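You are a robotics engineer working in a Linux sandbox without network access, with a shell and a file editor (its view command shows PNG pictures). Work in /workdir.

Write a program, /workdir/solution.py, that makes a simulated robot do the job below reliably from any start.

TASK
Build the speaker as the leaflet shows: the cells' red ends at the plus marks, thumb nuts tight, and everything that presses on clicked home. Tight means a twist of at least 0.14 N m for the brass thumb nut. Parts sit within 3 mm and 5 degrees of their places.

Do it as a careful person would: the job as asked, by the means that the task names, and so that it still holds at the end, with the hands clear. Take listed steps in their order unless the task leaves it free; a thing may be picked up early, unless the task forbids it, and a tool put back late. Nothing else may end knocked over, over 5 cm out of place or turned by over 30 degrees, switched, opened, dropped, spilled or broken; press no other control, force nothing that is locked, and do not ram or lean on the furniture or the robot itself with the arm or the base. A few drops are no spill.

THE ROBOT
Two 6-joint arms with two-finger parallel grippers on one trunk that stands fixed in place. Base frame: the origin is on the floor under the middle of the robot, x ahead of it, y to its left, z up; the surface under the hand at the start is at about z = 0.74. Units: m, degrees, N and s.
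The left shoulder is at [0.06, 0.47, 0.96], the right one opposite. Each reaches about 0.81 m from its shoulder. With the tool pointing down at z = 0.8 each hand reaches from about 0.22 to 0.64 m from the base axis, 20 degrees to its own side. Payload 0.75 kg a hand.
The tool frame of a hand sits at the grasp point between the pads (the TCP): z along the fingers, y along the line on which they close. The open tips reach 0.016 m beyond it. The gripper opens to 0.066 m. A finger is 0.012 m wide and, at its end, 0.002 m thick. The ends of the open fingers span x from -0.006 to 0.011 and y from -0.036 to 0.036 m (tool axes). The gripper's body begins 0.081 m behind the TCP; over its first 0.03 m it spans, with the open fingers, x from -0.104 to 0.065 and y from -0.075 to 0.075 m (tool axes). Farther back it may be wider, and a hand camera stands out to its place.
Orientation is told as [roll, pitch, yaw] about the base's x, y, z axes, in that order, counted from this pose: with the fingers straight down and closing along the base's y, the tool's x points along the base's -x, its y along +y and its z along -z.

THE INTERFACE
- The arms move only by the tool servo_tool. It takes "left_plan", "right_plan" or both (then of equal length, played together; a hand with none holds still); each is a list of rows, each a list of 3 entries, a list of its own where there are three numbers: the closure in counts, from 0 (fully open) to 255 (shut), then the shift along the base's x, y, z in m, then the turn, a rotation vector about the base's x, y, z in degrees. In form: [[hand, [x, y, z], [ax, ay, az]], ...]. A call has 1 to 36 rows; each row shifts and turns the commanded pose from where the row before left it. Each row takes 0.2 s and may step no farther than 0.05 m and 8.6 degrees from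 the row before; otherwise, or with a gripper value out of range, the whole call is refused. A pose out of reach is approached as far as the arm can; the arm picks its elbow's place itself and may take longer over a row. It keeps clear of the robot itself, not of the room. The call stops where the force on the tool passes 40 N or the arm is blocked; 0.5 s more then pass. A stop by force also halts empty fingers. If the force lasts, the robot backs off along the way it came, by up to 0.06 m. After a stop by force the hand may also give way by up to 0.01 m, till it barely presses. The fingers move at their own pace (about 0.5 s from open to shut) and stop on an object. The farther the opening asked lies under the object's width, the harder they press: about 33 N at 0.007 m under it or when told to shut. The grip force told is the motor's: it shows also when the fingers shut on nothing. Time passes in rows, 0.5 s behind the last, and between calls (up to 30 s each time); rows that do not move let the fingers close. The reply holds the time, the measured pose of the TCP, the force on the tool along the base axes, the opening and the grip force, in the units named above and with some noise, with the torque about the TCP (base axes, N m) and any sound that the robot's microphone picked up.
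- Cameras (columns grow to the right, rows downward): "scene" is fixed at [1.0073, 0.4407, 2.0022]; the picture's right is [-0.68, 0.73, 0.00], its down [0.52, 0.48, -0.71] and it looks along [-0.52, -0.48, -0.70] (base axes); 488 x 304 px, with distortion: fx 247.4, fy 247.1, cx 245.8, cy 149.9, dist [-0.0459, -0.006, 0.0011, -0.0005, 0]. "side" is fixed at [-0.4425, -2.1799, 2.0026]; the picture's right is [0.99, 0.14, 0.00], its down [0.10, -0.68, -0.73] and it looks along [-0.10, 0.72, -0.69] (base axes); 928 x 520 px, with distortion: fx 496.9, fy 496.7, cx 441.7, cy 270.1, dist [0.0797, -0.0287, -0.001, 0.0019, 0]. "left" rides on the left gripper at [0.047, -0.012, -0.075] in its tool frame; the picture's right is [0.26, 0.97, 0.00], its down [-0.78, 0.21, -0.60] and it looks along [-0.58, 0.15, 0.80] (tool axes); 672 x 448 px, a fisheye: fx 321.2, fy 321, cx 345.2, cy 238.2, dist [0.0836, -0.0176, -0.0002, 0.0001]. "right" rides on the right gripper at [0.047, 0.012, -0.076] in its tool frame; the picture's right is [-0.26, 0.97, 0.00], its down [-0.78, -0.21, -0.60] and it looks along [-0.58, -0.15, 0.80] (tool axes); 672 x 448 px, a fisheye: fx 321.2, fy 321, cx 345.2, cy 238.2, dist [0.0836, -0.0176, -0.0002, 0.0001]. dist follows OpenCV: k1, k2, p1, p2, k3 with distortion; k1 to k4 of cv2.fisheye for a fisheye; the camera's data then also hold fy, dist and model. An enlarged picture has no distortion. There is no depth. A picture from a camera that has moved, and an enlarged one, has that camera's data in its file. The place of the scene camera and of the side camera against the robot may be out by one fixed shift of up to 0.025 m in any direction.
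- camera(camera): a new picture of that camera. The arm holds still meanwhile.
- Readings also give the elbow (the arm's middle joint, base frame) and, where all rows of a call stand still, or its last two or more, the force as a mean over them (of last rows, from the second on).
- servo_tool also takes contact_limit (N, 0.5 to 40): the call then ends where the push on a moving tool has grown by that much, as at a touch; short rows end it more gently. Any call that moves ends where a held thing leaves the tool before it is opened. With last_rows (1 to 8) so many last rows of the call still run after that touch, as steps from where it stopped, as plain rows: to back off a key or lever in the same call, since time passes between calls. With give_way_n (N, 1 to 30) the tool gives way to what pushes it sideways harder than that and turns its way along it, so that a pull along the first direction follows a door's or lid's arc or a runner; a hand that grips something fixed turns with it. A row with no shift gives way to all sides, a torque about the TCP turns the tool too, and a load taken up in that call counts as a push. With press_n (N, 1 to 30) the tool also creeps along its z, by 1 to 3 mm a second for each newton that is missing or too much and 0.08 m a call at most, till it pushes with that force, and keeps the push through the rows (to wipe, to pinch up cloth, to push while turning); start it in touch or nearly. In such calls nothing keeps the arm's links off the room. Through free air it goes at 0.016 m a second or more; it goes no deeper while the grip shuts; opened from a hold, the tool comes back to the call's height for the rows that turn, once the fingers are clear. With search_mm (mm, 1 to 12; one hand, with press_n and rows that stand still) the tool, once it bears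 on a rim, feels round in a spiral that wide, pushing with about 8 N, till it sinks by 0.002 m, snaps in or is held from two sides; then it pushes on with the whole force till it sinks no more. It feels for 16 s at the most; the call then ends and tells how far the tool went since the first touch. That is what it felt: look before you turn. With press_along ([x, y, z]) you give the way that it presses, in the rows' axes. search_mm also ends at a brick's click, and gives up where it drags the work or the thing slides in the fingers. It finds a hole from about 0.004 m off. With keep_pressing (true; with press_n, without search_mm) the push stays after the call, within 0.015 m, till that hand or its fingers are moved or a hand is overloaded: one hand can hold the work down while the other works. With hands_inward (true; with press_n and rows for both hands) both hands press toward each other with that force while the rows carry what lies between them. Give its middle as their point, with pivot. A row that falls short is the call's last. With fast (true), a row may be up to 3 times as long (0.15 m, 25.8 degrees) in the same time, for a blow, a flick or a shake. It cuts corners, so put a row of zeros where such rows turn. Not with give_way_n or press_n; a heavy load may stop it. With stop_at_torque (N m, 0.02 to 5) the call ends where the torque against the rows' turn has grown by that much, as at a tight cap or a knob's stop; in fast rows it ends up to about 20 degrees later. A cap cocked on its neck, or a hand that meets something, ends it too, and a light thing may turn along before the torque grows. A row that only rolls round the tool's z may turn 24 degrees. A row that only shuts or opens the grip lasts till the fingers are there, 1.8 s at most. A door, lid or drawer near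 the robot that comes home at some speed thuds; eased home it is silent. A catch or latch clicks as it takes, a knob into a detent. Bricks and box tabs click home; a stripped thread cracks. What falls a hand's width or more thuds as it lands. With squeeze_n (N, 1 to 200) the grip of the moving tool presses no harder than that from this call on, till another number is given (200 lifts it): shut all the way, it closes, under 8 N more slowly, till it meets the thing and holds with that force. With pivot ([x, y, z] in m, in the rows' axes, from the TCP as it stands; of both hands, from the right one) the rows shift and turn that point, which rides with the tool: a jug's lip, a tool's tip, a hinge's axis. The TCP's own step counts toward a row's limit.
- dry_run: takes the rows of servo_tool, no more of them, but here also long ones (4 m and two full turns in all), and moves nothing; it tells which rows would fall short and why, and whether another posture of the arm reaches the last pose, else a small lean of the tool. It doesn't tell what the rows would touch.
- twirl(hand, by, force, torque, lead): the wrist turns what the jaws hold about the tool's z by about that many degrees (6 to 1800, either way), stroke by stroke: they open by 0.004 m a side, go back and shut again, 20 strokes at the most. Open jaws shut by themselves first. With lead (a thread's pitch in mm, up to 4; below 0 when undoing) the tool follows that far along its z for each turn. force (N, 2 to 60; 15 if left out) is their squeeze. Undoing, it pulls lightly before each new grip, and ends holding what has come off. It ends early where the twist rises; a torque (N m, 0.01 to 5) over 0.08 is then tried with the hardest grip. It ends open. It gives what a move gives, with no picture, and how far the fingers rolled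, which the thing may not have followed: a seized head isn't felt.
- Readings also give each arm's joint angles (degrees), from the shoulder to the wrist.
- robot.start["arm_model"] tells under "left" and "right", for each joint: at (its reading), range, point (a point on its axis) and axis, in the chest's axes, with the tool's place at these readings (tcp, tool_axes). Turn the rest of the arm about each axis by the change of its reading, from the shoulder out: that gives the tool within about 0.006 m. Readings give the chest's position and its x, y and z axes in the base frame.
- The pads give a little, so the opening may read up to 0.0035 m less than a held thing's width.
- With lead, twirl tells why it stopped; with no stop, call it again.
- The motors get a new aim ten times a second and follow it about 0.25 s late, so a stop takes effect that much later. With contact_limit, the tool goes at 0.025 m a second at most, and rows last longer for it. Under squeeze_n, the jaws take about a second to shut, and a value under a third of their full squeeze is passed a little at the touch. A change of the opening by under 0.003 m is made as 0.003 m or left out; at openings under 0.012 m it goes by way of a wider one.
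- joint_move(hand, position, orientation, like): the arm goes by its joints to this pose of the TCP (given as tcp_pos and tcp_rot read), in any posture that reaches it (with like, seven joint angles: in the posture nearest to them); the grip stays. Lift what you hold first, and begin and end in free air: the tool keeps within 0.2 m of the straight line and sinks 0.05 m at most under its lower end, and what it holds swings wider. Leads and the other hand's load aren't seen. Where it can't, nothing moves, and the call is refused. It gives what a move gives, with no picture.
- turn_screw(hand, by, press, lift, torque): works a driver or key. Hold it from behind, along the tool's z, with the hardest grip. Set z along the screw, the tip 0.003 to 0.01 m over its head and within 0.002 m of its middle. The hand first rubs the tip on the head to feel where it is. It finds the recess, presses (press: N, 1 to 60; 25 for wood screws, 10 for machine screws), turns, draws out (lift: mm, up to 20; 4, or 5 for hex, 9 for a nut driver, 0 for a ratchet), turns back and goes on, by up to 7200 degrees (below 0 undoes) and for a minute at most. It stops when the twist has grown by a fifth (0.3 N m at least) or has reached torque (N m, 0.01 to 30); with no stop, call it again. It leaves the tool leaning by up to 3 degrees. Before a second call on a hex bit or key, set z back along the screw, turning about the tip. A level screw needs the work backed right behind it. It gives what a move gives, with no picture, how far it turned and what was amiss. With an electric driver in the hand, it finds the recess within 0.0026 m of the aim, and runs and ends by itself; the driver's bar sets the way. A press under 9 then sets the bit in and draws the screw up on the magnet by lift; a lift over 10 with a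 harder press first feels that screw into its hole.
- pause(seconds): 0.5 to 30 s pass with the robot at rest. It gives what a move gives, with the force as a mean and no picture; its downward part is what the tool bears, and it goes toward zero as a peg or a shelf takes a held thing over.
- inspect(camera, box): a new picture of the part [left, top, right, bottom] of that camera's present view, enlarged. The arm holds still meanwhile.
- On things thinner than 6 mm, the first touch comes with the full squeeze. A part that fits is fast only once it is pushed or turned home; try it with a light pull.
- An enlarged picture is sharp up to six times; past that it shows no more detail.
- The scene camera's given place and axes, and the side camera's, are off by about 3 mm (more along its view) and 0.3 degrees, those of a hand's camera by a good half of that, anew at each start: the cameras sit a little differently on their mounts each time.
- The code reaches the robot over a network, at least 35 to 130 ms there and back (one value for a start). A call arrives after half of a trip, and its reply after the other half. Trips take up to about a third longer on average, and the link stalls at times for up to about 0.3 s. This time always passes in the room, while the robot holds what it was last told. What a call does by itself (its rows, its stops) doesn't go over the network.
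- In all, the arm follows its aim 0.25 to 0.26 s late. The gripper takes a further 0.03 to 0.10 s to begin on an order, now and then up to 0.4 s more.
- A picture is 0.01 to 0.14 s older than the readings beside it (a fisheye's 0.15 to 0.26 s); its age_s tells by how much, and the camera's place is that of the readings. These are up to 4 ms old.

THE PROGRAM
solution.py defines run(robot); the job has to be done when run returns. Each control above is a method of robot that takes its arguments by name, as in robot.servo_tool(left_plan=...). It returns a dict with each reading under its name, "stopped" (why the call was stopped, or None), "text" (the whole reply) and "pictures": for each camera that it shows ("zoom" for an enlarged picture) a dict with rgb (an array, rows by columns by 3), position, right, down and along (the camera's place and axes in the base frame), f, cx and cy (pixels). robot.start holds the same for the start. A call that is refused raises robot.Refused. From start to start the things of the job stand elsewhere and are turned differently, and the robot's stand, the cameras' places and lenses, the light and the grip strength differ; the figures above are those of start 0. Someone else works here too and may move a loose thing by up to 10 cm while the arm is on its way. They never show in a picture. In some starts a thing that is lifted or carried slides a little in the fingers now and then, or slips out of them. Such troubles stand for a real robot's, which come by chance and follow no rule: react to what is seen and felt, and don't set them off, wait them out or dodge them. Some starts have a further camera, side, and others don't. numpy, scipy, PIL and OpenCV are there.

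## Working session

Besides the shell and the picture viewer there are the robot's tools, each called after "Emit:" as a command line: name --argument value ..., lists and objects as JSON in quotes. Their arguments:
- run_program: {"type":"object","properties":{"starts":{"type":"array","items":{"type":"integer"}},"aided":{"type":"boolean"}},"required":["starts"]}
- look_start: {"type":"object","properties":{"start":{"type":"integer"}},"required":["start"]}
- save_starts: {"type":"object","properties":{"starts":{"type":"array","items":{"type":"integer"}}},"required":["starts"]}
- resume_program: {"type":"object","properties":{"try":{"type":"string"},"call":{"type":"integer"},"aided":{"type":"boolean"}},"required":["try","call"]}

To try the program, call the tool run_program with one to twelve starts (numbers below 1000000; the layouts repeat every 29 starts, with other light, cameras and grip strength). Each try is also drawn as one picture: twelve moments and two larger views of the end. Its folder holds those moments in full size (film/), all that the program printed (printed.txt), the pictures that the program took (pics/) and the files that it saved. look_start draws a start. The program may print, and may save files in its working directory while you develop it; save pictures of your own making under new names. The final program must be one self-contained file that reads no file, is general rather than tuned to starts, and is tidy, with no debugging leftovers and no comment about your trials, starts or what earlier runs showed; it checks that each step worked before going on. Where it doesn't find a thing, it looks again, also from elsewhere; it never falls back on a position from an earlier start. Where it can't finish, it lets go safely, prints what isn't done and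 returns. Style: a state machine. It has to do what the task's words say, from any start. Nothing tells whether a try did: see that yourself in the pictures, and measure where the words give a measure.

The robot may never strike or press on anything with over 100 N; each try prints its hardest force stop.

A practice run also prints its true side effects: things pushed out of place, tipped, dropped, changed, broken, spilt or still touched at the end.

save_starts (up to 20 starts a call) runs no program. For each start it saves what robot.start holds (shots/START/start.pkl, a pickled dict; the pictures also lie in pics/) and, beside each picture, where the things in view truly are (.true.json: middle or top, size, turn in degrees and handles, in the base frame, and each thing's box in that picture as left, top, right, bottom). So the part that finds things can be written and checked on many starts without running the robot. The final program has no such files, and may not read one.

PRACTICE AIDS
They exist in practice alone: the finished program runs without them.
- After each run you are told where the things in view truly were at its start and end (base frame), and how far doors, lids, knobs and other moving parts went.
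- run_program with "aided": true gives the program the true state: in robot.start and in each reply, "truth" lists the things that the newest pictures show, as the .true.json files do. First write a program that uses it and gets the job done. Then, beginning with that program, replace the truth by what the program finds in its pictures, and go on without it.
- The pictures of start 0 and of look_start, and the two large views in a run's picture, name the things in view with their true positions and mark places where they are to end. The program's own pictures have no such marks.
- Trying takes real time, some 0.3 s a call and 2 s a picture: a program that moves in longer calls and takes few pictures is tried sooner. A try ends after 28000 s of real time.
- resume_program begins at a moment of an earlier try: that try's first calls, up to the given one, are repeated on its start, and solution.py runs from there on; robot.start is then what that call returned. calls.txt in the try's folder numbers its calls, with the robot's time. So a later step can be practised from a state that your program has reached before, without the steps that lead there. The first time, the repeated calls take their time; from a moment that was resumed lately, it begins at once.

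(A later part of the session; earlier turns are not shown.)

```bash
        part, target = step.part, bench.shell @ step.seat
        items = [item for item in bench.stock if item.part is part]
        if not items:
            return "search"
        leans = LEANS[:1] if part is NUT else LEANS
        plans = [(*plan_grip(arm, part, item.pose, target, bench.loose(item) + bench.built(), bench.built(), leans), arm, item, None)
                 for item in items for arm in self.arms.values()]
        if part.round and min(plan[0] for plan in plans) > 1.5:
            for spot in bench.resting_spots(part):
                things = bench.loose() + bench.built()
                onward = {arm: plan_grip(arm, part, spot, target, things, bench.built(), leans)[0] for arm in self.arms.values()}
                last = min(onward, key=onward.get)
                for item in items if np.isfinite(onward[last]) else ():
                    cost, grip, picked = plan_grip(last.partner, part, item.pose, spot, bench.loose(item) + bench.built(), things)
                    plans.append((cost + onward[last] + 1.0, grip, picked, last.partner, item, spot))
        cost, self.grip, picked, arm, self.item, self.spot = min(plans, key=lambda plan: plan[0])
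        if not np.isfinite(cost):
            raise Trouble(f"no hand reaches both the {part.name} and its place")
        self.item.pose = picked
        self.use(arm)
        return "pick"

    def pick(self):
        arm, item, part = self.arm, self.item, self.item.part
        arm.set_opening(jaw_width(part))
        for across in (5, 2):
            before = item.pose
            arm.travel(self.peek_pose(part, item.pose @ self.grip, HOVER))
            view = self.eye.look(carry(item.pose, part.shape.corners * 1.0 + np.sign(part.shape.corners - part.shape.middle) * 0.015))
            seen = pinpoint(view, part.shape, item.pose, loose_spread(part, across), self.bench.loose(item))
            if seen.score < 0.45:
                self.bench.stock.remove(item)
                return "search"
            item.pose = seen.pose
            if np.abs(carry(before, part.shape.corners) - carry(item.pose, part.shape.corners)).max() < 4 * MM:
                break
        tool = item.pose @ self.grip
        self.close_on(tool, part.shape.corners[:, 2].max() - part.spot[2] + 4 * MM, part.width)
        self.bench.stock.remove(item)
        self.grip = inverse(item.pose) @ arm.pose
        self.grip = self.grip @ shift(y=carry(inverse(self.grip), part.spot)[1])
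        above = arm.within_reach(shift(z=HOVER) @ tool)
        arm.require(arm.move(shift(z=0.015) @ tool, above, pace=0.012, rests=0), above, np.inf)
        return "place" if self.spot is None else "set_down"

    def peek_pose(self, part, tool, height):
        """Above a tool pose, and a little aside so that the camera sees past the fingers and the part."""
        aside = -unit(tool[:3, 0] * (1, 1, 0)) * min(part.shape.size[:2].min() / 2, 0.045)
        for share in (1.0, 0.5, 0.0):
            pose = shift(*(aside * share + UP * height)) @ tool
            if self.arm.strain(pose) < 0.9:
                break
        return self.arm.within_reach(pose)

    def holds(self, part):
        return self.arm.closure == 255 and -4.5 * MM < self.arm.opening - part.width < 2.5 * MM

    def look_past_part(self, point):
        """A view of a point's surroundings and of the held part, by which it corrects the grip."""
        arm, part = self.arm, self.step.part
        if not self.holds(part):
            raise Trouble(f"the {part.name} has left the fingers")
        corners = carry(arm.pose @ inverse(self.grip), part.shape.corners)
        view = self.eye.look(np.r_[corners, around(point, 0.055, 0.055)])
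        spread = np.array([1.0 * DEG, 3 * DEG, 0.7 * DEG, 2 * MM, 0.4 * MM, 1.5 * MM])
        seen = pinpoint(view, part.shape, arm.pose @ inverse(self.grip), spread, pivot=arm.pose @ shift(z=0.012), good=0.65)
        if seen.score > 0.35:
            self.grip = inverse(seen.pose) @ arm.pose
        view.covers.append((part.shape, arm.pose @ inverse(self.grip)))
        return view

    def set_down(self):
        """Leaves the part where the other hand reaches it."""
        arm, bench, part = self.arm, self.bench, self.step.part
        target = best_spin(arm, part, self.spot, self.grip, bench.loose() + bench.built(), part.width + 0.006)[1]
        arm.travel(self.peek_pose(part, target @ self.grip, HOVER))
        seen = bench.sight_speaker(self.look_past_part(target[:3, 3]), 4, target[:3, 3])
        if seen.score > 0.45 and target[2, 3] > TRAY_Z:
            target = seen.pose @ inverse(bench.shell) @ target
        above = shift(z=0.012) @ target @ self.grip
        arm.require(arm.move(above, pace=0.015), above, 0.012)
        arm.settle(above, 1.5 * MM)
        arm.glide(shift(z=-4 * MM) @ target @ self.grip)
        self.item.pose = frame(target[:3, :3], (*(arm.pose @ inverse(self.grip))[:2, 3], self.spot[2, 3]))
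        self.let_go(jaw_width(part))
        bench.stock.append(self.item)
        return "choose"

    def place(self):
        """Brings the part over its seat by what the camera shows of both, and lowers it."""
        arm, bench, step, part = self.arm, self.bench, self.step, self.step.part
        seat = inverse(bench.shell) @ best_spin(arm, part, bench.shell @ step.seat, self.grip, bench.built(), part.width + 0.006)[1]
        shell = bench.shell
        for k, across in enumerate((4, 1.5)):
            tool = shell @ seat @ self.grip
            arm.travel(shift(z=part.entry + 0.008) @ tool if k else self.peek_pose(part, tool, part.entry + 0.032))
            view = self.look_past_part((shell @ seat)[:3, 3])
            seen = bench.sight_speaker(view, across, (shell @ seat)[:3, 3])
            if seen.score > 0.45:
                shell = bench.shell = seen.pose
            elif not k:
                self.find_speaker()
                raise Trouble(f"the seat of the {part.name} does not show clearly")
            if step.peg and not k:
                foot = shell @ shift(*seat[:2, 3], PANEL_TOP * MM)
                peg = pinpoint(view, step.peg, foot, leeway(0.2, 0, 0.8, 0.3), bench.built()[1:], good=0.0)
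                if peg.score > 0.5:
                    seat[:2, 3] = (inverse(shell) @ peg.pose)[:2, 3]
        self.target = shell @ seat
        tool = self.target @ self.grip
        arm.settle(shift(z=part.entry + 4 * MM) @ tool, 0.4 * MM)
        arm.glide(shift(z=part.entry + 1 * MM) @ tool, 0.003)
        arm.settle(shift(z=part.entry + 1 * MM) @ tool, 0.5 * MM, 3)
        arm.heard.clear()
        arm.glide(tool, 0.003)
        return "screw" if part is NUT else "press"

    def height_left(self):
        """How far the held part still stands above its seat."""
        return (self.arm.pose @ inverse(self.grip) - self.target)[2, 3]

    def press(self):
        arm, part = self.arm, self.step.part
        if part.clicks or self.height_left() > 2 * MM:
            arm.press(30 if part.clicks else 6)
        self.let_go(min(part.width + 0.007, OPEN_WIDTH))
        return "check"

    def screw(self):
        arm = self.arm
        for _ in range(4):
            arm.take(self.robot.twirl(hand=arm.side, by=1800, torque=NUT_TORQUE, lead=NUT_PITCH))
            if "twist" in arm.reply["text"]:
                break
        self.let_go(jaw_width(NUT))
        return "check"

    def check(self):
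        """Looks at the part in its seat from aslant."""
        arm, bench, step, part = self.arm, self.bench, self.step, self.step.part
        centre = carry(bench.shell @ step.seat, part.shape.middle)
        view = self.view_of(centre, part.shape.size[:2].max() / 2 + (0.03, 0.03), 0.13 + part.shape.size[0] / 3, 0, 20)
        step.done = True
        return "choose"

    def recover(self):
        return "finish"

    def finish(self):
        missing = [step.part.name for step in self.bench.steps if not step.done]
        print("Not done: " + ", ".join(missing) if missing else "The speaker is built.")


def run(robot):
    Job(robot).run()
E
python3 - <<'E'
def sub(f,a,b):
    s=open(f).read(); assert a in s,(f,a); open(f,'w').write(s.replace(a,b,1))
s=open('/workdir/src/c_arm.py').read()
i=s.index('    def glide'); j=s.index('    def settle')
s=s[:i]+'''    def glide(self, goal, stride=0.004):
        """Goes straight down to a pose in short strides, each making good the error of the last. Where something
        holds it up, it takes back the strides that came to nothing; it tells whether it arrived."""
        idle, lowest = [], self.pose[2, 3]
        for _ in range(int(abs(lowest - goal[2, 3]) / stride) + 8):
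            left = self.pose[2, 3] - goal[2, 3]
            if left < 0.5 * MM:
                return True
            self.require(self.move(shift(z=left - stride if left > 1.3 * stride else 0.0) @ goal), goal, np.inf)
            idle = [] if self.pose[2, 3] < lowest - 0.5 * MM else idle + self.last_steps
            lowest = min(lowest, self.pose[2, 3])
            if sum(step[5] for step in idle) < -8 * MM:
                break
        if idle:
            self.send([-step for step in reversed(idle)], 1)
        return self.pose[2, 3] - goal[2, 3] < 1.5 * MM

'''+s[j:]
s=s.replace("        free = self.send(steps, rests, **options)\n","        self.last_steps = steps\n        free = self.send(steps, rests, **options)\n")
s=s.replace("        self.partner = None\n","        self.partner = None\n        self.last_steps = []\n")
open('/workdir/src/c_arm.py','w').write(s)
E
cat > dev/harness.py <<'E'


# ================= development harness (not part of the final program)
import pickle as _pk, io as _io, os as _os, time as _tm, traceback as _tb, base64 as _b64, zlib as _zl
np.set_printoptions(precision=2, suppress=True, linewidth=200)
_NAMED = {k: v for k, v in list(globals().items()) if isinstance(v, (Part, Shape))}
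_NAMED.update({k + '.shape': v.shape for k, v in list(_NAMED.items()) if isinstance(v, Part)})
_IDS = {id(v): k for k, v in _NAMED.items()}
class _H: calls = 0; robot = None; job = None; log = None; views = []; truth = {}; stop = None; pics = 0; t0 = _tm.time(); time = 0
class _P(_pk.Pickler):
    def persistent_id(self, o):
        if o is _H.robot and o is not None: return 'robot'
        return _IDS.get(id(o))
    def reducer_override(self, o):
        if isinstance(o, type) and o.__name__ in ('Job', 'Arm', 'Eye', 'Bench', 'Item', 'Step', 'Sighting', 'Shape'): return (_pk.loads, (_pk.dumps(None),)) if 0 else NotImplemented
        return NotImplemented
def _flat(o, memo):
    if o is _H.robot and o is not None: return ('@', 'robot')
    if id(o) in _IDS: return ('@', _IDS[id(o)])
    if type(o).__name__ in ('Job', 'Arm', 'Eye', 'Bench', 'Item', 'Step', 'Sighting'):
        if id(o) not in memo:
            memo[id(o)] = None
            memo[id(o)] = (type(o).__name__, {k: _flat({a: b for a, b in v.items() if a not in ('pictures', 'truth')} if k == 'reply' else v, memo) for k, v in o.__dict__.items()})
        return ('#', id(o))
    if isinstance(o, dict): return ('d', [(_flat(k, memo), _flat(v, memo)) for k, v in o.items()])
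    if isinstance(o, (list, tuple, set)): return (type(o).__name__[0], [_flat(v, memo) for v in o])
    return ('v', o)
def _unflat(data, robot):
    root, memo = data
    objs = {k: globals()[n].__new__(globals()[n]) for k, (n, _) in memo.items()}
    def u(x):
        t, v = x
        if t == '@': return robot if v == 'robot' else _NAMED[v]
        if t == '#': return objs[v]
        if t == 'd': return {u(a): u(b) for a, b in v}
        if t in 'lts': return {'l': list, 't': tuple, 's': set}[t](u(a) for a in v)
        return v
    for k, (_, d) in memo.items(): objs[k].__dict__.update({a: u(b) for a, b in d.items()})
    return u(root)
def say(*a):
    if _H.log: print(*a, file=_H.log, flush=True)
def _pp(P): return '(%.1f %.1f %.1f | %.1f %.1f %.1f)' % (*(P[:3, 3] / MM), P[0, 2] / DEG, P[1, 2] / DEG, yaw_of(P) / DEG)
class _Robot:
    def __init__(self, r): self._r = r; self.start = r.start; self.Refused = r.Refused
    def __getattr__(self, name):
        f = getattr(self._r, name)
        def call(**kw):
            try: r = f(**kw)
            finally: _H.calls += 1
            _H.time = r.get('time', _H.time)
            if 'truth' in r: _H.truth = r['truth']
            if name in ('inspect', 'camera'): _H.pics += 1; return r
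            side = kw.get('hand') or ('left' if 'left_plan' in kw else 'right')
            rows = kw.get(side + '_plan') or []
            extra = ' / '.join(l for l in r['text'].split('\n') if not l.startswith(('time', 'left_', 'right_', 'chest', 'truth')))[:400]
            say('  %d t%.0f %s %s n%d d%s %s-> p%s F%s T%s o%.1f g%.0f %s' % (_H.calls, _H.time, name[:5], side[0], len(rows), np.round(np.sum([x[1] for x in rows], 0) / MM, 1) if rows else '',
                {k: v for k, v in kw.items() if 'plan' not in k and k != 'hand'} or '', np.round(np.array(r[side + '_tcp_pos']) / MM, 1), np.array(r[side + '_force']), np.array(r[side + '_torque']), r[side + '_opening'] / MM, r[side + '_grasp_force'], extra))
            return r
        return call
_look0 = Eye.look
def _look(self, points, covers=()):
    v = _look0(self, points, covers); v.rec = dict(n=len(_H.views), call=_H.calls, state=_H.job.state, side=self.arm.side, camera=v.camera, f=v.focal, c=v.centre, opening=self.arm.opening, tool=self.arm.pose, joints=self.arm.joints.copy(), fits=[], truth=_H.truth,
        jpg=cv2.imencode('.jpg', v.rgb[:, :, ::-1], [cv2.IMWRITE_JPEG_QUALITY, 95, cv2.IMWRITE_JPEG_SAMPLING_FACTOR, cv2.IMWRITE_JPEG_SAMPLING_FACTOR_444])[1])
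    _H.views.append(v.rec); say(' view', v.rec['n'], self.arm.side, 'call', _H.calls, _pp(self.arm.pose)); return v
Eye.look = _look
def _rec(view, shape, seen, guess=None, tag='', others=()):
    if not hasattr(view, 'rec'): return
    names = lambda things: [(_IDS[id(s)], p) for s, p in things if id(s) in _IDS]
    view.rec['fits'].append(dict(shape=_IDS.get(id(shape)), pose=seen.pose.copy(), score=seen.score, guess=guess, others=names([*view.covers, *others])))
    say('   %s %s s%.2f' % (tag, shape.name, seen.score), *(['a%.2f sh%.2f t%.2f' % (seen.agreement, seen.shown, seen.tone)] if isinstance(seen, Sighting) else []), _pp(seen.pose), '' if guess is None else 'd' + str(gap(seen.pose, guess) / np.repeat([DEG, MM], 3)))
_pin0, _dis0, _spot0 = pinpoint, discover, spot_parts
def pinpoint(view, shape, guess, spread, others=(), *a, **k):
    s = _pin0(view, shape, guess, spread, others, *a, **k); _rec(view, shape, s, guess, 'pin', others); return s
def discover(view, shape, *a, **k):
    f = _dis0(view, shape, *a, **k)
    for s in f[:2]: _rec(view, shape, s, None, 'dis')
    return f
def spot_parts(view, part, *a, **k):
    f = _spot0(view, part, *a, **k)
    for s in f: _rec(view, part.shape, s, None, 'spot')
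    return f
_cal0 = Eye.calibrate
def _cal(self):
    r = _cal0(self); say('   cal', self.arm.side, self.arm.errors / DEG, self.mount_turn / DEG, 'mount', (self.mount - self.given_mount)[:3, 3] / MM, [_pp(p) for p in r.values()][-2:]); return r
Eye.calibrate = _cal
_adv0 = Job.advance
def _adv(self):
    st = self.state; k = self.bench.steps.index(self.step) if self.step else -1
    memo = {}; _pk.dump((_flat(self, memo), memo), open('snap_%04d_%s.pkl' % (_H.calls, st), 'wb'))
    say('STATE', st, 'call', _H.calls, 'step', k, self.step and self.step.part.name, self.arm.side, 't%.0f real%.0f' % (_H.time, _tm.time() - _H.t0))
    if _H.stop and _H.stop(self): self.state = 'finish'; return
    _adv0(self)
    if st in ('take_stock', 'search', 'survey'):
        say(' shell', _pp(self.bench.shell) if self.bench.shell is not None else None, 'edge', self.bench.table_edge, 'trays', [_pp(p) for p in self.bench.trays.values()])
        for i in self.bench.stock: say('  stock', i.part.name, '%.2f' % i.score, _pp(i.pose))
    if st == 'choose' and self.state == 'pick': say(' plan', self.arm.side, 'lean %.0f' % (np.arccos(min(1, -self.grip[2, 2])) / DEG), 'spot', None if self.spot is None else _pp(self.spot))
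Job.advance = _adv
_print0 = print
def print(*a, **k):
    if 'file' not in k: say('!!', *a)
    _print0(*a, **k)
RESUME = None
def run(robot):
    _H.log = open('log.txt', 'w'); _H.robot = robot = _Robot(robot)
    try:
        if RESUME:
            _H.calls = RESUME[0]; _H.job = job = _unflat(_pk.loads(_zl.decompress(_b64.b64decode(RESUME[1]))), robot)
            if 'patch_job' in globals(): patch_job(job)
        else: _H.job = job = Job(robot)
        job.run()
    except Exception: print(_tb.format_exc()[-900:])
    finally: _pk.dump(_H.views, open('views.pkl', 'wb')); print('calls', _H.calls, 'pics', _H.pics, 'sim %.0f real %.0f' % (_H.time, _tm.time() - _H.t0))
E
cat > dev/resume.py <<'E'
# resume.py RUN CALL STATE -> writes dev/_res.py
import sys,glob,zlib,base64
f=glob.glob(f'/workdir/runs/{sys.argv[1]}/snap_{int(sys.argv[2]):04d}_{sys.argv[3]}.pkl')[0]
open('/workdir/dev/_res.py','w').write(f"\nRESUME=({int(sys.argv[2])},{base64.b64encode(zlib.compress(open(f,'rb').read()))!r})\n")
E
cat > dev/vw.py <<'E'
# vw.py RUN "idx list" size cols [nofit]
import sys,pickle,glob; sys.path.insert(0,'/workdir'); sys.path.insert(0,'/workdir/dev')
import numpy as np,cv2
from plot import grid
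src=''.join(open(f).read() for f in sorted(glob.glob('/workdir/src/*.py')))+open('/workdir/dev/harness.py').read()
exec(compile(src,'sol','exec'))
def load(run): return pickle.load(open(glob.glob(f'/workdir/runs/{run}/views.pkl')[0],'rb'))
def view(r):
    v=View(dict(f=r['f'],cx=r['c'][0],cy=r['c'][1],rgb=cv2.imdecode(r['jpg'],1)[:,:,::-1]),r['camera'],[(fingers_shape(r['opening']),r['tool'])]); return v
def snap(run,pat): return _unflat(pickle.load(open(sorted(glob.glob(f'/workdir/runs/{run}/snap_{pat}.pkl'))[-1],'rb')),None)
def overlay(v,im,shape,pose,others=()):
    e,_=v.edges_of(shape,pose,others)
    if len(e):
        fin=max(2,.45*MM/v.pixel_size(carry(pose,shape.middle))); off,st,_=v.probe(pose,e,1.5*fin)
        for u,o,k in zip(v.project(carry(pose,e[:,:3])),off,st): cv2.circle(im,tuple(np.round(u*16).astype(int)),22,(0,255,0) if k>.3 and abs(o)<.7*fin else (0,0,255),-1,cv2.LINE_AA,4)
def base(v): return np.ascontiguousarray((255*(v.rgb[:,:,::-1]/255)**.75).astype(np.uint8))
def picture(r,size,fits=True,label=''):
    v=view(r); im=base(v)
    for f in r['fits'] if fits else ():
        if f['shape']: overlay(v,im,_NAMED[f['shape']],f['pose'],[(_NAMED[n],p) for n,p in f['others']])
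    k=size/max(im.shape[:2]); im=cv2.resize(im,None,fx=k,fy=k,interpolation=cv2.INTER_AREA if k<1 else cv2.INTER_CUBIC); cv2.putText(im,f"{label}{r['n']} {r['state']}",(3,14),0,.5,(0,255,255)); return im
if __name__=='__main__':
    ims=[]
    for run in sys.argv[1].split(','):
        V=load(run); ims+=[picture(V[i],int(sys.argv[3]),len(sys.argv)<6,run.split('start')[-1]+':') for i in eval(sys.argv[2]) if i<len(V)]
    grid(ims,int(sys.argv[4]))
E
echo '_H.stop=lambda j: j.state=="shift_shell"' > dev/_stop.py
./build.sh 900 dev/harness.py dev/_stop.py; cat > /tmp/t.py <<'E'
import sys,pickle,time; sys.path.insert(0,'/workdir/dev')
from vw import *
class R: start=pickle.load(open('/workdir/shots/0/start.pkl','rb'))
j=Job(R); a=j.left
for c,d,sw,l in(((.555,.275,.758),.38,0,0),((.655,.22,.758),.25,45,0),((.655,.22,.758),.22,-45,12),((.49,-.02,.74),.38,0,0),((.6,-.09,.74),.22,-45,12)):
    P=j.eyes[a].lookout(c,d,sw*DEG,l*DEG); q=a.solve(P); print(P[:3,3],a.strain(P),q/DEG,np.abs(gap(a.forward(q)[0],P)).max(),len(a.steps_between(a.joints,q,.035)))
E
timeout 100 python3 /tmp/t.py
```

```text
1761 solution.py
[0.52 0.3  1.06] 0.0 [20.   25.1  55.5   0.13 94.44 -1.54] 8.93729534823251e-14 10
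[0.62 0.23 0.93] 0.4213259485028423 [25.04 46.99 43.31 -6.39 76.15 25.49] 3.574918139293004e-14 12
[0.63 0.24 0.9 ] 0.08387156104556574 [21.51 47.02 49.05  0.41 66.98 -1.44] 7.90900678282469e-12 12
[0.44 0.06 1.03] 0.1114735624947039 [47.33 33.3  48.61  0.36 83.14 -1.45] 5.6482873933560995e-12 16
[ 0.55 -0.02  0.85] 0.1435307583904206 [44.76 52.32 55.7   1.72 30.04 -2.49] 2.185751579730777e-15 18
```

Emit:
run_program --starts '[0,3,6,8,10,17,19,25]' --aided true

```text
start 0: the program ran to its end; ended at 101 s after 59 calls; force stops 0; side effects: none; picture: runs/017_start0/film.png
truly, at the start (base frame, m): speaker shell middle [0.507, -0.133, 0.77], turned 150.0 degrees; amplifier board middle [0.421, 0.341, 0.765], turned 20.0 degrees; speaker front panel middle [0.623, 0.181, 0.76], turned -98.0 degrees; speaker driver middle [0.641, -0.358, 0.763], turned -92.0 degrees; speaker driver middle [0.637, -0.478, 0.763], turned -92.0 degrees; lithium cell middle [0.537, 0.124, 0.753], turned -98.0 degrees; lithium cell middle [0.489, 0.131, 0.753], turned -98.0 degrees; brass thumb nut middle [0.449, 0.293, 0.75], turned 82.0 degrees; brass thumb nut middle [0.441, 0.235, 0.75], turned 82.0 degrees; brass thumb nut middle [0.433, 0.178, 0.75], turned 82.0 degrees; brass thumb nut middle [0.425, 0.12, 0.75], turned 82.0 degrees; round grille middle [0.556, -0.355, 0.752], turned 88.0 degrees; tweeter middle [0.468, -0.361, 0.755], turned 117.0 degrees; round grille middle [0.552, -0.475, 0.752], turned 88.0 degrees; tweeter middle [0.485, -0.483, 0.755], turned 88.0 degrees; volume knob middle [0.487, -0.413, 0.753], turned 88.0 degrees
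truly, at the end (base frame, m): speaker shell middle [0.507, -0.133, 0.77], turned 150.0 degrees; amplifier board middle [0.421, 0.341, 0.765], turned 20.0 degrees; speaker front panel middle [0.623, 0.181, 0.76], turned -98.0 degrees; speaker driver middle [0.641, -0.358, 0.763], turned -92.0 degrees; speaker driver middle [0.637, -0.478, 0.763], turned -92.0 degrees; lithium cell middle [0.537, 0.124, 0.753], turned -98.0 degrees; lithium cell middle [0.489, 0.131, 0.753], turned -98.0 degrees; brass thumb nut middle [0.449, 0.293, 0.75], turned 82.0 degrees; brass thumb nut middle [0.441, 0.235, 0.75], turned 82.0 degrees; brass thumb nut middle [0.433, 0.178, 0.75], turned 82.0 degrees; brass thumb nut middle [0.425, 0.12, 0.75], turned 82.0 degrees; round grille middle [0.556, -0.355, 0.752], turned 88.0 degrees; tweeter middle [0.468, -0.361, 0.755], turned 117.0 degrees; round grille middle [0.552, -0.475, 0.752], turned 88.0 degrees; tweeter middle [0.485, -0.483, 0.755], turned 88.0 degrees; volume knob middle [0.487, -0.413, 0.753], turned 88.0 degrees
Not done: cell, cell, amplifier board, front panel, thumb nut, thumb nut, thumb nut, thumb nut, driver, driver, grille, grille, tweeter, tweeter, volume knob, green cap, white cap, orange cap
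calls 59 pics 26 sim 101 real 146

start 3: the program ran to its end; ended at 94 s after 56 calls; force stops 0; side effects: none; picture: runs/017_start3/film.png
truly, at the start (base frame, m): speaker shell middle [0.445, 0.05, 0.77], turned 173.0 degrees; amplifier board middle [0.43, 0.394, 0.766], turned -81.0 degrees; speaker front panel middle [0.56, 0.309, 0.76], turned -92.0 degrees; speaker driver middle [0.586, -0.271, 0.763], turned -94.0 degrees; speaker driver middle [0.578, -0.391, 0.763], turned -94.0 degrees; lithium cell middle [0.479, 0.244, 0.753], turned -92.0 degrees; lithium cell middle [0.431, 0.246, 0.753], turned -92.0 degrees; brass thumb nut middle [0.376, 0.403, 0.75], turned 88.0 degrees; brass thumb nut middle [0.373, 0.345, 0.75], turned 88.0 degrees; brass thumb nut middle [0.371, 0.287, 0.75], turned 88.0 degrees; brass thumb nut middle [0.369, 0.229, 0.75], turned 88.0 degrees; round grille middle [0.501, -0.266, 0.752], turned 86.0 degrees; tweeter middle [0.405, -0.157, 0.75], turned -7.0 degrees; round grille middle [0.493, -0.385, 0.752], turned 86.0 degrees; tweeter middle [0.425, -0.391, 0.755], turned 86.0 degrees; volume knob middle [0.43, -0.321, 0.753], turned 86.0 degrees
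truly, at the end (base frame, m): speaker shell middle [0.445, 0.05, 0.77], turned 173.0 degrees; amplifier board middle [0.43, 0.394, 0.766], turned -81.0 degrees; speaker front panel middle [0.56, 0.309, 0.76], turned -92.0 degrees; speaker driver middle [0.586, -0.271, 0.763], turned -94.0 degrees; speaker driver middle [0.578, -0.391, 0.763], turned -94.0 degrees; lithium cell middle [0.479, 0.244, 0.753], turned -92.0 degrees; lithium cell middle [0.431, 0.246, 0.753], turned -92.0 degrees; brass thumb nut middle [0.376, 0.403, 0.75], turned 88.0 degrees; brass thumb nut middle [0.373, 0.345, 0.75], turned 88.0 degrees; brass thumb nut middle [0.371, 0.287, 0.75], turned 88.0 degrees; brass thumb nut middle [0.369, 0.229, 0.75], turned 88.0 degrees; round grille middle [0.501, -0.266, 0.752], turned 86.0 degrees; tweeter middle [0.405, -0.157, 0.75], turned -7.0 degrees; round grille middle [0.493, -0.385, 0.752], turned 86.0 degrees; tweeter middle [0.425, -0.391, 0.755], turned 86.0 degrees; volume knob middle [0.43, -0.321, 0.753], turned 86.0 degrees
Not done: cell, cell, amplifier board, front panel, thumb nut, thumb nut, thumb nut, thumb nut, driver, driver, grille, grille, tweeter, tweeter, volume knob, green cap, white cap, orange cap
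calls 56 pics 26 sim 94 real 139

start 6: the program ran to its end; ended at 95 s after 58 calls; force stops 0; side effects: none; picture: runs/017_start6/film.png
truly, at the start (base frame, m): speaker shell middle [0.606, -0.089, 0.77], turned -45.0 degrees; amplifier board middle [0.453, 0.354, 0.765], turned 2.0 degrees; speaker front panel middle [0.655, 0.221, 0.76], turned -90.0 degrees; speaker driver middle [0.661, -0.324, 0.763], turned -93.0 degrees; speaker driver middle [0.655, -0.443, 0.763], turned -93.0 degrees; lithium cell middle [0.577, 0.153, 0.753], turned -90.0 degrees; lithium cell middle [0.529, 0.152, 0.753], turned -90.0 degrees; brass thumb nut middle [0.467, 0.307, 0.75], turned 90.0 degrees; brass thumb nut middle [0.467, 0.249, 0.75], turned 90.0 degrees; brass thumb nut middle [0.467, 0.191, 0.75], turned 90.0 degrees; brass thumb nut middle [0.467, 0.133, 0.75], turned 90.0 degrees; round grille middle [0.576, -0.32, 0.752], turned 87.0 degrees; tweeter middle [0.518, -0.265, 0.755], turned -83.0 degrees; round grille middle [0.57, -0.44, 0.752], turned 87.0 degrees; tweeter middle [0.503, -0.447, 0.755], turned 87.0 degrees; volume knob middle [0.506, -0.377, 0.753], turned 87.0 degrees
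truly, at the end (base frame, m): speaker shell middle [0.606, -0.089, 0.77], turned -45.0 degrees; amplifier board middle [0.453, 0.354, 0.765], turned 2.0 degrees; speaker front panel middle [0.655, 0.221, 0.76], turned -90.0 degrees; speaker driver middle [0.661, -0.324, 0.763], turned -93.0 degrees; speaker driver middle [0.655, -0.443, 0.763], turned -93.0 degrees; lithium cell middle [0.577, 0.153, 0.753], turned -90.0 degrees; lithium cell middle [0.529, 0.152, 0.753], turned -90.0 degrees; brass thumb nut middle [0.467, 0.307, 0.75], turned 90.0 degrees; brass thumb nut middle [0.467, 0.191, 0.75], turned 90.0 degrees; brass thumb nut middle [0.467, 0.133, 0.75], turned 90.0 degrees; round grille middle [0.576, -0.32, 0.752], turned 87.0 degrees; tweeter middle [0.518, -0.265, 0.755], turned -83.0 degrees; round grille middle [0.57, -0.44, 0.752], turned 87.0 degrees; tweeter middle [0.503, -0.447, 0.755], turned 87.0 degrees; volume knob middle [0.506, -0.377, 0.753], turned 87.0 degrees; green button cap middle [0.451, -0.429, 0.751], turned 87.0 degrees
Not done: cell, cell, amplifier board, front panel, thumb nut, thumb nut, thumb nut, thumb nut, driver, driver, grille, grille, tweeter, tweeter, volume knob, green cap, white cap, orange cap
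calls 58 pics 26 sim 94 real 136

start 8: the program ran to its end; ended at 100 s after 60 calls; force stops 0; side effects: none; picture: runs/017_start8/film.png
truly, at the start (base frame, m): speaker shell middle [0.474, 0.01, 0.77], turned 2.0 degrees; amplifier board middle [0.376, 0.381, 0.768], turned -15.0 degrees; speaker front panel middle [0.607, 0.341, 0.76], turned -81.0 degrees; speaker driver middle [0.646, -0.207, 0.763], turned -89.0 degrees; speaker driver middle [0.648, -0.327, 0.763], turned -89.0 degrees; lithium cell middle [0.54, 0.262, 0.753], turned -81.0 degrees; lithium cell middle [0.493, 0.255, 0.753], turned -81.0 degrees; brass thumb nut middle [0.417, 0.341, 0.75], turned 97.0 degrees; brass thumb nut middle [0.426, 0.284, 0.75], turned 99.0 degrees; brass thumb nut middle [0.434, 0.227, 0.75], turned 99.0 degrees; round grille middle [0.561, -0.208, 0.752], turned 91.0 degrees; tweeter middle [0.411, -0.147, 0.755], turned 151.0 degrees; round grille middle [0.563, -0.328, 0.752], turned 91.0 degrees; tweeter middle [0.496, -0.339, 0.755], turned 91.0 degrees; volume knob middle [0.495, -0.269, 0.753], turned 91.0 degrees; green button cap middle [0.443, -0.325, 0.751], turned 91.0 degrees
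truly, at the end (base frame, m): speaker shell middle [0.474, 0.01, 0.77], turned 2.0 degrees; amplifier board middle [0.376, 0.381, 0.768], turned -15.0 degrees; speaker front panel middle [0.607, 0.341, 0.76], turned -81.0 degrees; speaker driver middle [0.646, -0.207, 0.763], turned -89.0 degrees; speaker driver middle [0.648, -0.327, 0.763], turned -89.0 degrees; lithium cell middle [0.54, 0.262, 0.753], turned -81.0 degrees; lithium cell middle [0.493, 0.255, 0.753], turned -81.0 degrees; brass thumb nut middle [0.417, 0.341, 0.75], turned 97.0 degrees; brass thumb nut middle [0.426, 0.284, 0.75], turned 99.0 degrees; brass thumb nut middle [0.434, 0.227, 0.75], turned 99.0 degrees; round grille middle [0.561, -0.208, 0.752], turned 91.0 degrees; tweeter middle [0.411, -0.147, 0.755], turned 151.0 degrees; round grille middle [0.563, -0.328, 0.752], turned 91.0 degrees; tweeter middle [0.496, -0.339, 0.755], turned 91.0 degrees; volume knob middle [0.495, -0.269, 0.753], turned 91.0 degrees; green button cap middle [0.443, -0.325, 0.751], turned 91.0 degrees
Not done: cell, cell, amplifier board, front panel, thumb nut, thumb nut, thumb nut, thumb nut, driver, driver, grille, grille, tweeter, tweeter, volume knob, green cap, white cap, orange cap
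calls 60 pics 26 sim 100 real 151

start 10: the program ran to its end; ended at 97 s after 58 calls; force stops 0; side effects: none; picture: runs/017_start10/film.png
truly, at the start (base frame, m): speaker shell middle [0.56, 0.094, 0.77], turned 149.0 degrees; amplifier board middle [0.399, 0.464, 0.77], turned 63.0 degrees; speaker front panel middle [0.603, 0.38, 0.76], turned -89.0 degrees; speaker driver middle [0.615, -0.217, 0.763], turned -90.0 degrees; speaker driver middle [0.615, -0.337, 0.763], turned -90.0 degrees; lithium cell middle [0.526, 0.311, 0.753], turned -89.0 degrees; lithium cell middle [0.478, 0.31, 0.753], turned -89.0 degrees; brass thumb nut middle [0.414, 0.406, 0.75], turned 91.0 degrees; brass thumb nut middle [0.415, 0.348, 0.75], turned 91.0 degrees; brass thumb nut middle [0.416, 0.29, 0.75], turned 91.0 degrees; round grille middle [0.53, -0.217, 0.752], turned 90.0 degrees; tweeter middle [0.507, -0.123, 0.751], turned 91.0 degrees; round grille middle [0.53, -0.337, 0.752], turned 90.0 degrees; tweeter middle [0.463, -0.347, 0.755], turned 90.0 degrees; volume knob middle [0.463, -0.277, 0.753], turned 90.0 degrees; green button cap middle [0.41, -0.332, 0.751], turned 90.0 degrees
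truly, at the end (base frame, m): speaker shell middle [0.56, 0.094, 0.77], turned 149.0 degrees; amplifier board middle [0.399, 0.464, 0.77], turned 63.0 degrees; speaker front panel middle [0.603, 0.38, 0.76], turned -89.0 degrees; speaker driver middle [0.615, -0.217, 0.763], turned -90.0 degrees; speaker driver middle [0.615, -0.337, 0.763], turned -90.0 degrees; lithium cell middle [0.526, 0.311, 0.753], turned -89.0 degrees; lithium cell middle [0.478, 0.31, 0.753], turned -89.0 degrees; brass thumb nut middle [0.414, 0.406, 0.75], turned 91.0 degrees; brass thumb nut middle [0.415, 0.348, 0.75], turned 91.0 degrees; brass thumb nut middle [0.416, 0.29, 0.75], turned 91.0 degrees; round grille middle [0.53, -0.217, 0.752], turned 90.0 degrees; tweeter middle [0.507, -0.123, 0.751], turned 91.0 degrees; round grille middle [0.53, -0.337, 0.752], turned 90.0 degrees; tweeter middle [0.463, -0.347, 0.755], turned 90.0 degrees; volume knob middle [0.463, -0.277, 0.753], turned 90.0 degrees; green button cap middle [0.41, -0.332, 0.751], turned 90.0 degrees
Not done: cell, cell, amplifier board, front panel, thumb nut, thumb nut, thumb nut, thumb nut, driver, driver, grille, grille, tweeter, tweeter, volume knob, green cap, white cap, orange cap
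calls 58 pics 26 sim 97 real 146

start 17: the program ran to its end; ended at 62 s after 37 calls; force stops 0; side effects: none; picture: runs/017_start17/film.png
truly, at the start (base frame, m): speaker shell middle [0.422, -0.053, 0.77], turned -109.0 degrees; amplifier board middle [0.337, 0.294, 0.767], turned -125.0 degrees; speaker front panel middle [0.568, 0.271, 0.76], turned -83.0 degrees; speaker driver middle [0.594, -0.33, 0.763], turned -92.0 degrees; speaker driver middle [0.59, -0.449, 0.763], turned -92.0 degrees; lithium cell middle [0.498, 0.194, 0.753], turned -83.0 degrees; lithium cell middle [0.451, 0.189, 0.753], turned -83.0 degrees; brass thumb nut middle [0.371, 0.336, 0.75], turned 97.0 degrees; brass thumb nut middle [0.378, 0.278, 0.75], turned 97.0 degrees; brass thumb nut middle [0.385, 0.22, 0.75], turned 97.0 degrees; brass thumb nut middle [0.391, 0.163, 0.75], turned 97.0 degrees; round grille middle [0.509, -0.326, 0.752], turned 88.0 degrees; tweeter middle [0.375, -0.293, 0.755], turned 76.0 degrees; round grille middle [0.505, -0.446, 0.752], turned 88.0 degrees; tweeter middle [0.437, -0.454, 0.755], turned 88.0 degrees; volume knob middle [0.44, -0.384, 0.753], turned 88.0 degrees
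truly, at the end (base frame, m): speaker shell middle [0.422, -0.053, 0.77], turned -109.0 degrees; amplifier board middle [0.337, 0.294, 0.767], turned -125.0 degrees; speaker front panel middle [0.568, 0.271, 0.76], turned -83.0 degrees; speaker driver middle [0.594, -0.33, 0.763], turned -92.0 degrees; speaker driver middle [0.59, -0.449, 0.763], turned -92.0 degrees; lithium cell middle [0.498, 0.194, 0.753], turned -83.0 degrees; lithium cell middle [0.451, 0.189, 0.753], turned -83.0 degrees; brass thumb nut middle [0.371, 0.336, 0.75], turned 97.0 degrees; brass thumb nut middle [0.378, 0.278, 0.75], turned 97.0 degrees; brass thumb nut middle [0.385, 0.22, 0.75], turned 97.0 degrees; brass thumb nut middle [0.391, 0.163, 0.75], turned 97.0 degrees; round grille middle [0.509, -0.326, 0.752], turned 88.0 degrees; tweeter middle [0.375, -0.293, 0.755], turned 76.0 degrees; round grille middle [0.505, -0.446, 0.752], turned 88.0 degrees; tweeter middle [0.437, -0.454, 0.755], turned 88.0 degrees; volume knob middle [0.44, -0.384, 0.753], turned 88.0 degrees
survey: the right arm falls short of a pose
Not done: cell, cell, amplifier board, front panel, thumb nut, thumb nut, thumb nut, thumb nut, driver, driver, grille, grille, tweeter, tweeter, volume knob, green cap, white cap, orange cap
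calls 37 pics 15 sim 62 real 87

start 19: the program ran to its end; ended at 95 s after 56 calls; force stops 0; side effects: none; picture: runs/017_start19/film.png
truly, at the start (base frame, m): speaker shell middle [0.473, -0.011, 0.77], turned -86.0 degrees; amplifier board middle [0.305, 0.396, 0.77], turned -48.0 degrees; speaker front panel middle [0.499, 0.328, 0.76], turned -84.0 degrees; speaker driver middle [0.542, -0.258, 0.763], turned -89.0 degrees; speaker driver middle [0.543, -0.378, 0.763], turned -89.0 degrees; lithium cell middle [0.429, 0.251, 0.753], turned -84.0 degrees; lithium cell middle [0.381, 0.246, 0.753], turned -84.0 degrees; brass thumb nut middle [0.309, 0.336, 0.75], turned 96.0 degrees; brass thumb nut middle [0.315, 0.278, 0.75], turned 96.0 degrees; brass thumb nut middle [0.321, 0.221, 0.75], turned 96.0 degrees; round grille middle [0.457, -0.259, 0.752], turned 91.0 degrees; tweeter middle [0.399, -0.224, 0.755], turned 97.0 degrees; round grille middle [0.458, -0.379, 0.752], turned 91.0 degrees; tweeter middle [0.391, -0.39, 0.755], turned 91.0 degrees; volume knob middle [0.391, -0.32, 0.753], turned 91.0 degrees; green button cap middle [0.338, -0.376, 0.751], turned 91.0 degrees
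truly, at the end (base frame, m): speaker shell middle [0.473, -0.011, 0.77], turned -86.0 degrees; amplifier board middle [0.305, 0.396, 0.77], turned -48.0 degrees; speaker front panel middle [0.499, 0.328, 0.76], turned -84.0 degrees; speaker driver middle [0.542, -0.258, 0.763], turned -89.0 degrees; speaker driver middle [0.543, -0.378, 0.763], turned -89.0 degrees; lithium cell middle [0.429, 0.251, 0.753], turned -84.0 degrees; lithium cell middle [0.381, 0.246, 0.753], turned -84.0 degrees; brass thumb nut middle [0.309, 0.336, 0.75], turned 96.0 degrees; brass thumb nut middle [0.315, 0.278, 0.75], turned 96.0 degrees; brass thumb nut middle [0.321, 0.221, 0.75], turned 96.0 degrees; round grille middle [0.457, -0.259, 0.752], turned 91.0 degrees; tweeter middle [0.399, -0.224, 0.755], turned 97.0 degrees; round grille middle [0.458, -0.379, 0.752], turned 91.0 degrees; tweeter middle [0.391, -0.39, 0.755], turned 91.0 degrees; volume knob middle [0.391, -0.32, 0.753], turned 91.0 degrees; green button cap middle [0.338, -0.376, 0.751], turned 91.0 degrees
Not done: cell, cell, amplifier board, front panel, thumb nut, thumb nut, thumb nut, thumb nut, driver, driver, grille, grille, tweeter, tweeter, volume knob, green cap, white cap, orange cap
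calls 56 pics 26 sim 95 real 145

start 25: the program ran to its end; ended at 63 s after 38 calls; force stops 0; side effects: none; picture: runs/017_start25/film.png
truly, at the start (base frame, m): speaker shell middle [0.41, -0.098, 0.77], turned -29.0 degrees; amplifier board middle [0.34, 0.355, 0.765], turned 73.0 degrees; speaker front panel middle [0.5, 0.187, 0.76], turned -101.0 degrees; speaker driver middle [0.53, -0.323, 0.763], turned -91.0 degrees; speaker driver middle [0.528, -0.443, 0.763], turned -91.0 degrees; lithium cell middle [0.41, 0.135, 0.753], turned -101.0 degrees; lithium cell middle [0.363, 0.144, 0.753], turned -101.0 degrees; brass thumb nut middle [0.332, 0.308, 0.75], turned 79.0 degrees; brass thumb nut middle [0.321, 0.251, 0.75], turned 79.0 degrees; brass thumb nut middle [0.309, 0.194, 0.75], turned 79.0 degrees; brass thumb nut middle [0.298, 0.138, 0.75], turned 79.0 degrees; round grille middle [0.445, -0.321, 0.752], turned 89.0 degrees; tweeter middle [0.334, -0.264, 0.755], turned -172.0 degrees; round grille middle [0.443, -0.441, 0.752], turned 89.0 degrees; tweeter middle [0.375, -0.449, 0.755], turned 89.0 degrees; volume knob middle [0.377, -0.379, 0.753], turned 89.0 degrees
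truly, at the end (base frame, m): speaker shell middle [0.41, -0.098, 0.77], turned -29.0 degrees; amplifier board middle [0.34, 0.355, 0.765], turned 73.0 degrees; speaker front panel middle [0.5, 0.187, 0.76], turned -101.0 degrees; speaker driver middle [0.53, -0.323, 0.763], turned -91.0 degrees; speaker driver middle [0.528, -0.443, 0.763], turned -91.0 degrees; lithium cell middle [0.41, 0.135, 0.753], turned -101.0 degrees; lithium cell middle [0.363, 0.144, 0.753], turned -101.0 degrees; brass thumb nut middle [0.332, 0.308, 0.75], turned 79.0 degrees; brass thumb nut middle [0.321, 0.251, 0.75], turned 79.0 degrees; brass thumb nut middle [0.309, 0.194, 0.75], turned 79.0 degrees; brass thumb nut middle [0.298, 0.138, 0.75], turned 79.0 degrees; round grille middle [0.445, -0.321, 0.752], turned 89.0 degrees; tweeter middle [0.334, -0.264, 0.755], turned -172.0 degrees; round grille middle [0.443, -0.441, 0.752], turned 89.0 degrees; tweeter middle [0.375, -0.449, 0.755], turned 89.0 degrees; volume knob middle [0.377, -0.379, 0.753], turned 89.0 degrees
survey: the right arm falls short of a pose
Not done: cell, cell, amplifier board, front panel, thumb nut, thumb nut, thumb nut, thumb nut, driver, driver, grille, grille, tweeter, tweeter, volume knob, green cap, white cap, orange cap
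calls 38 pics 15 sim 63 real 88
```

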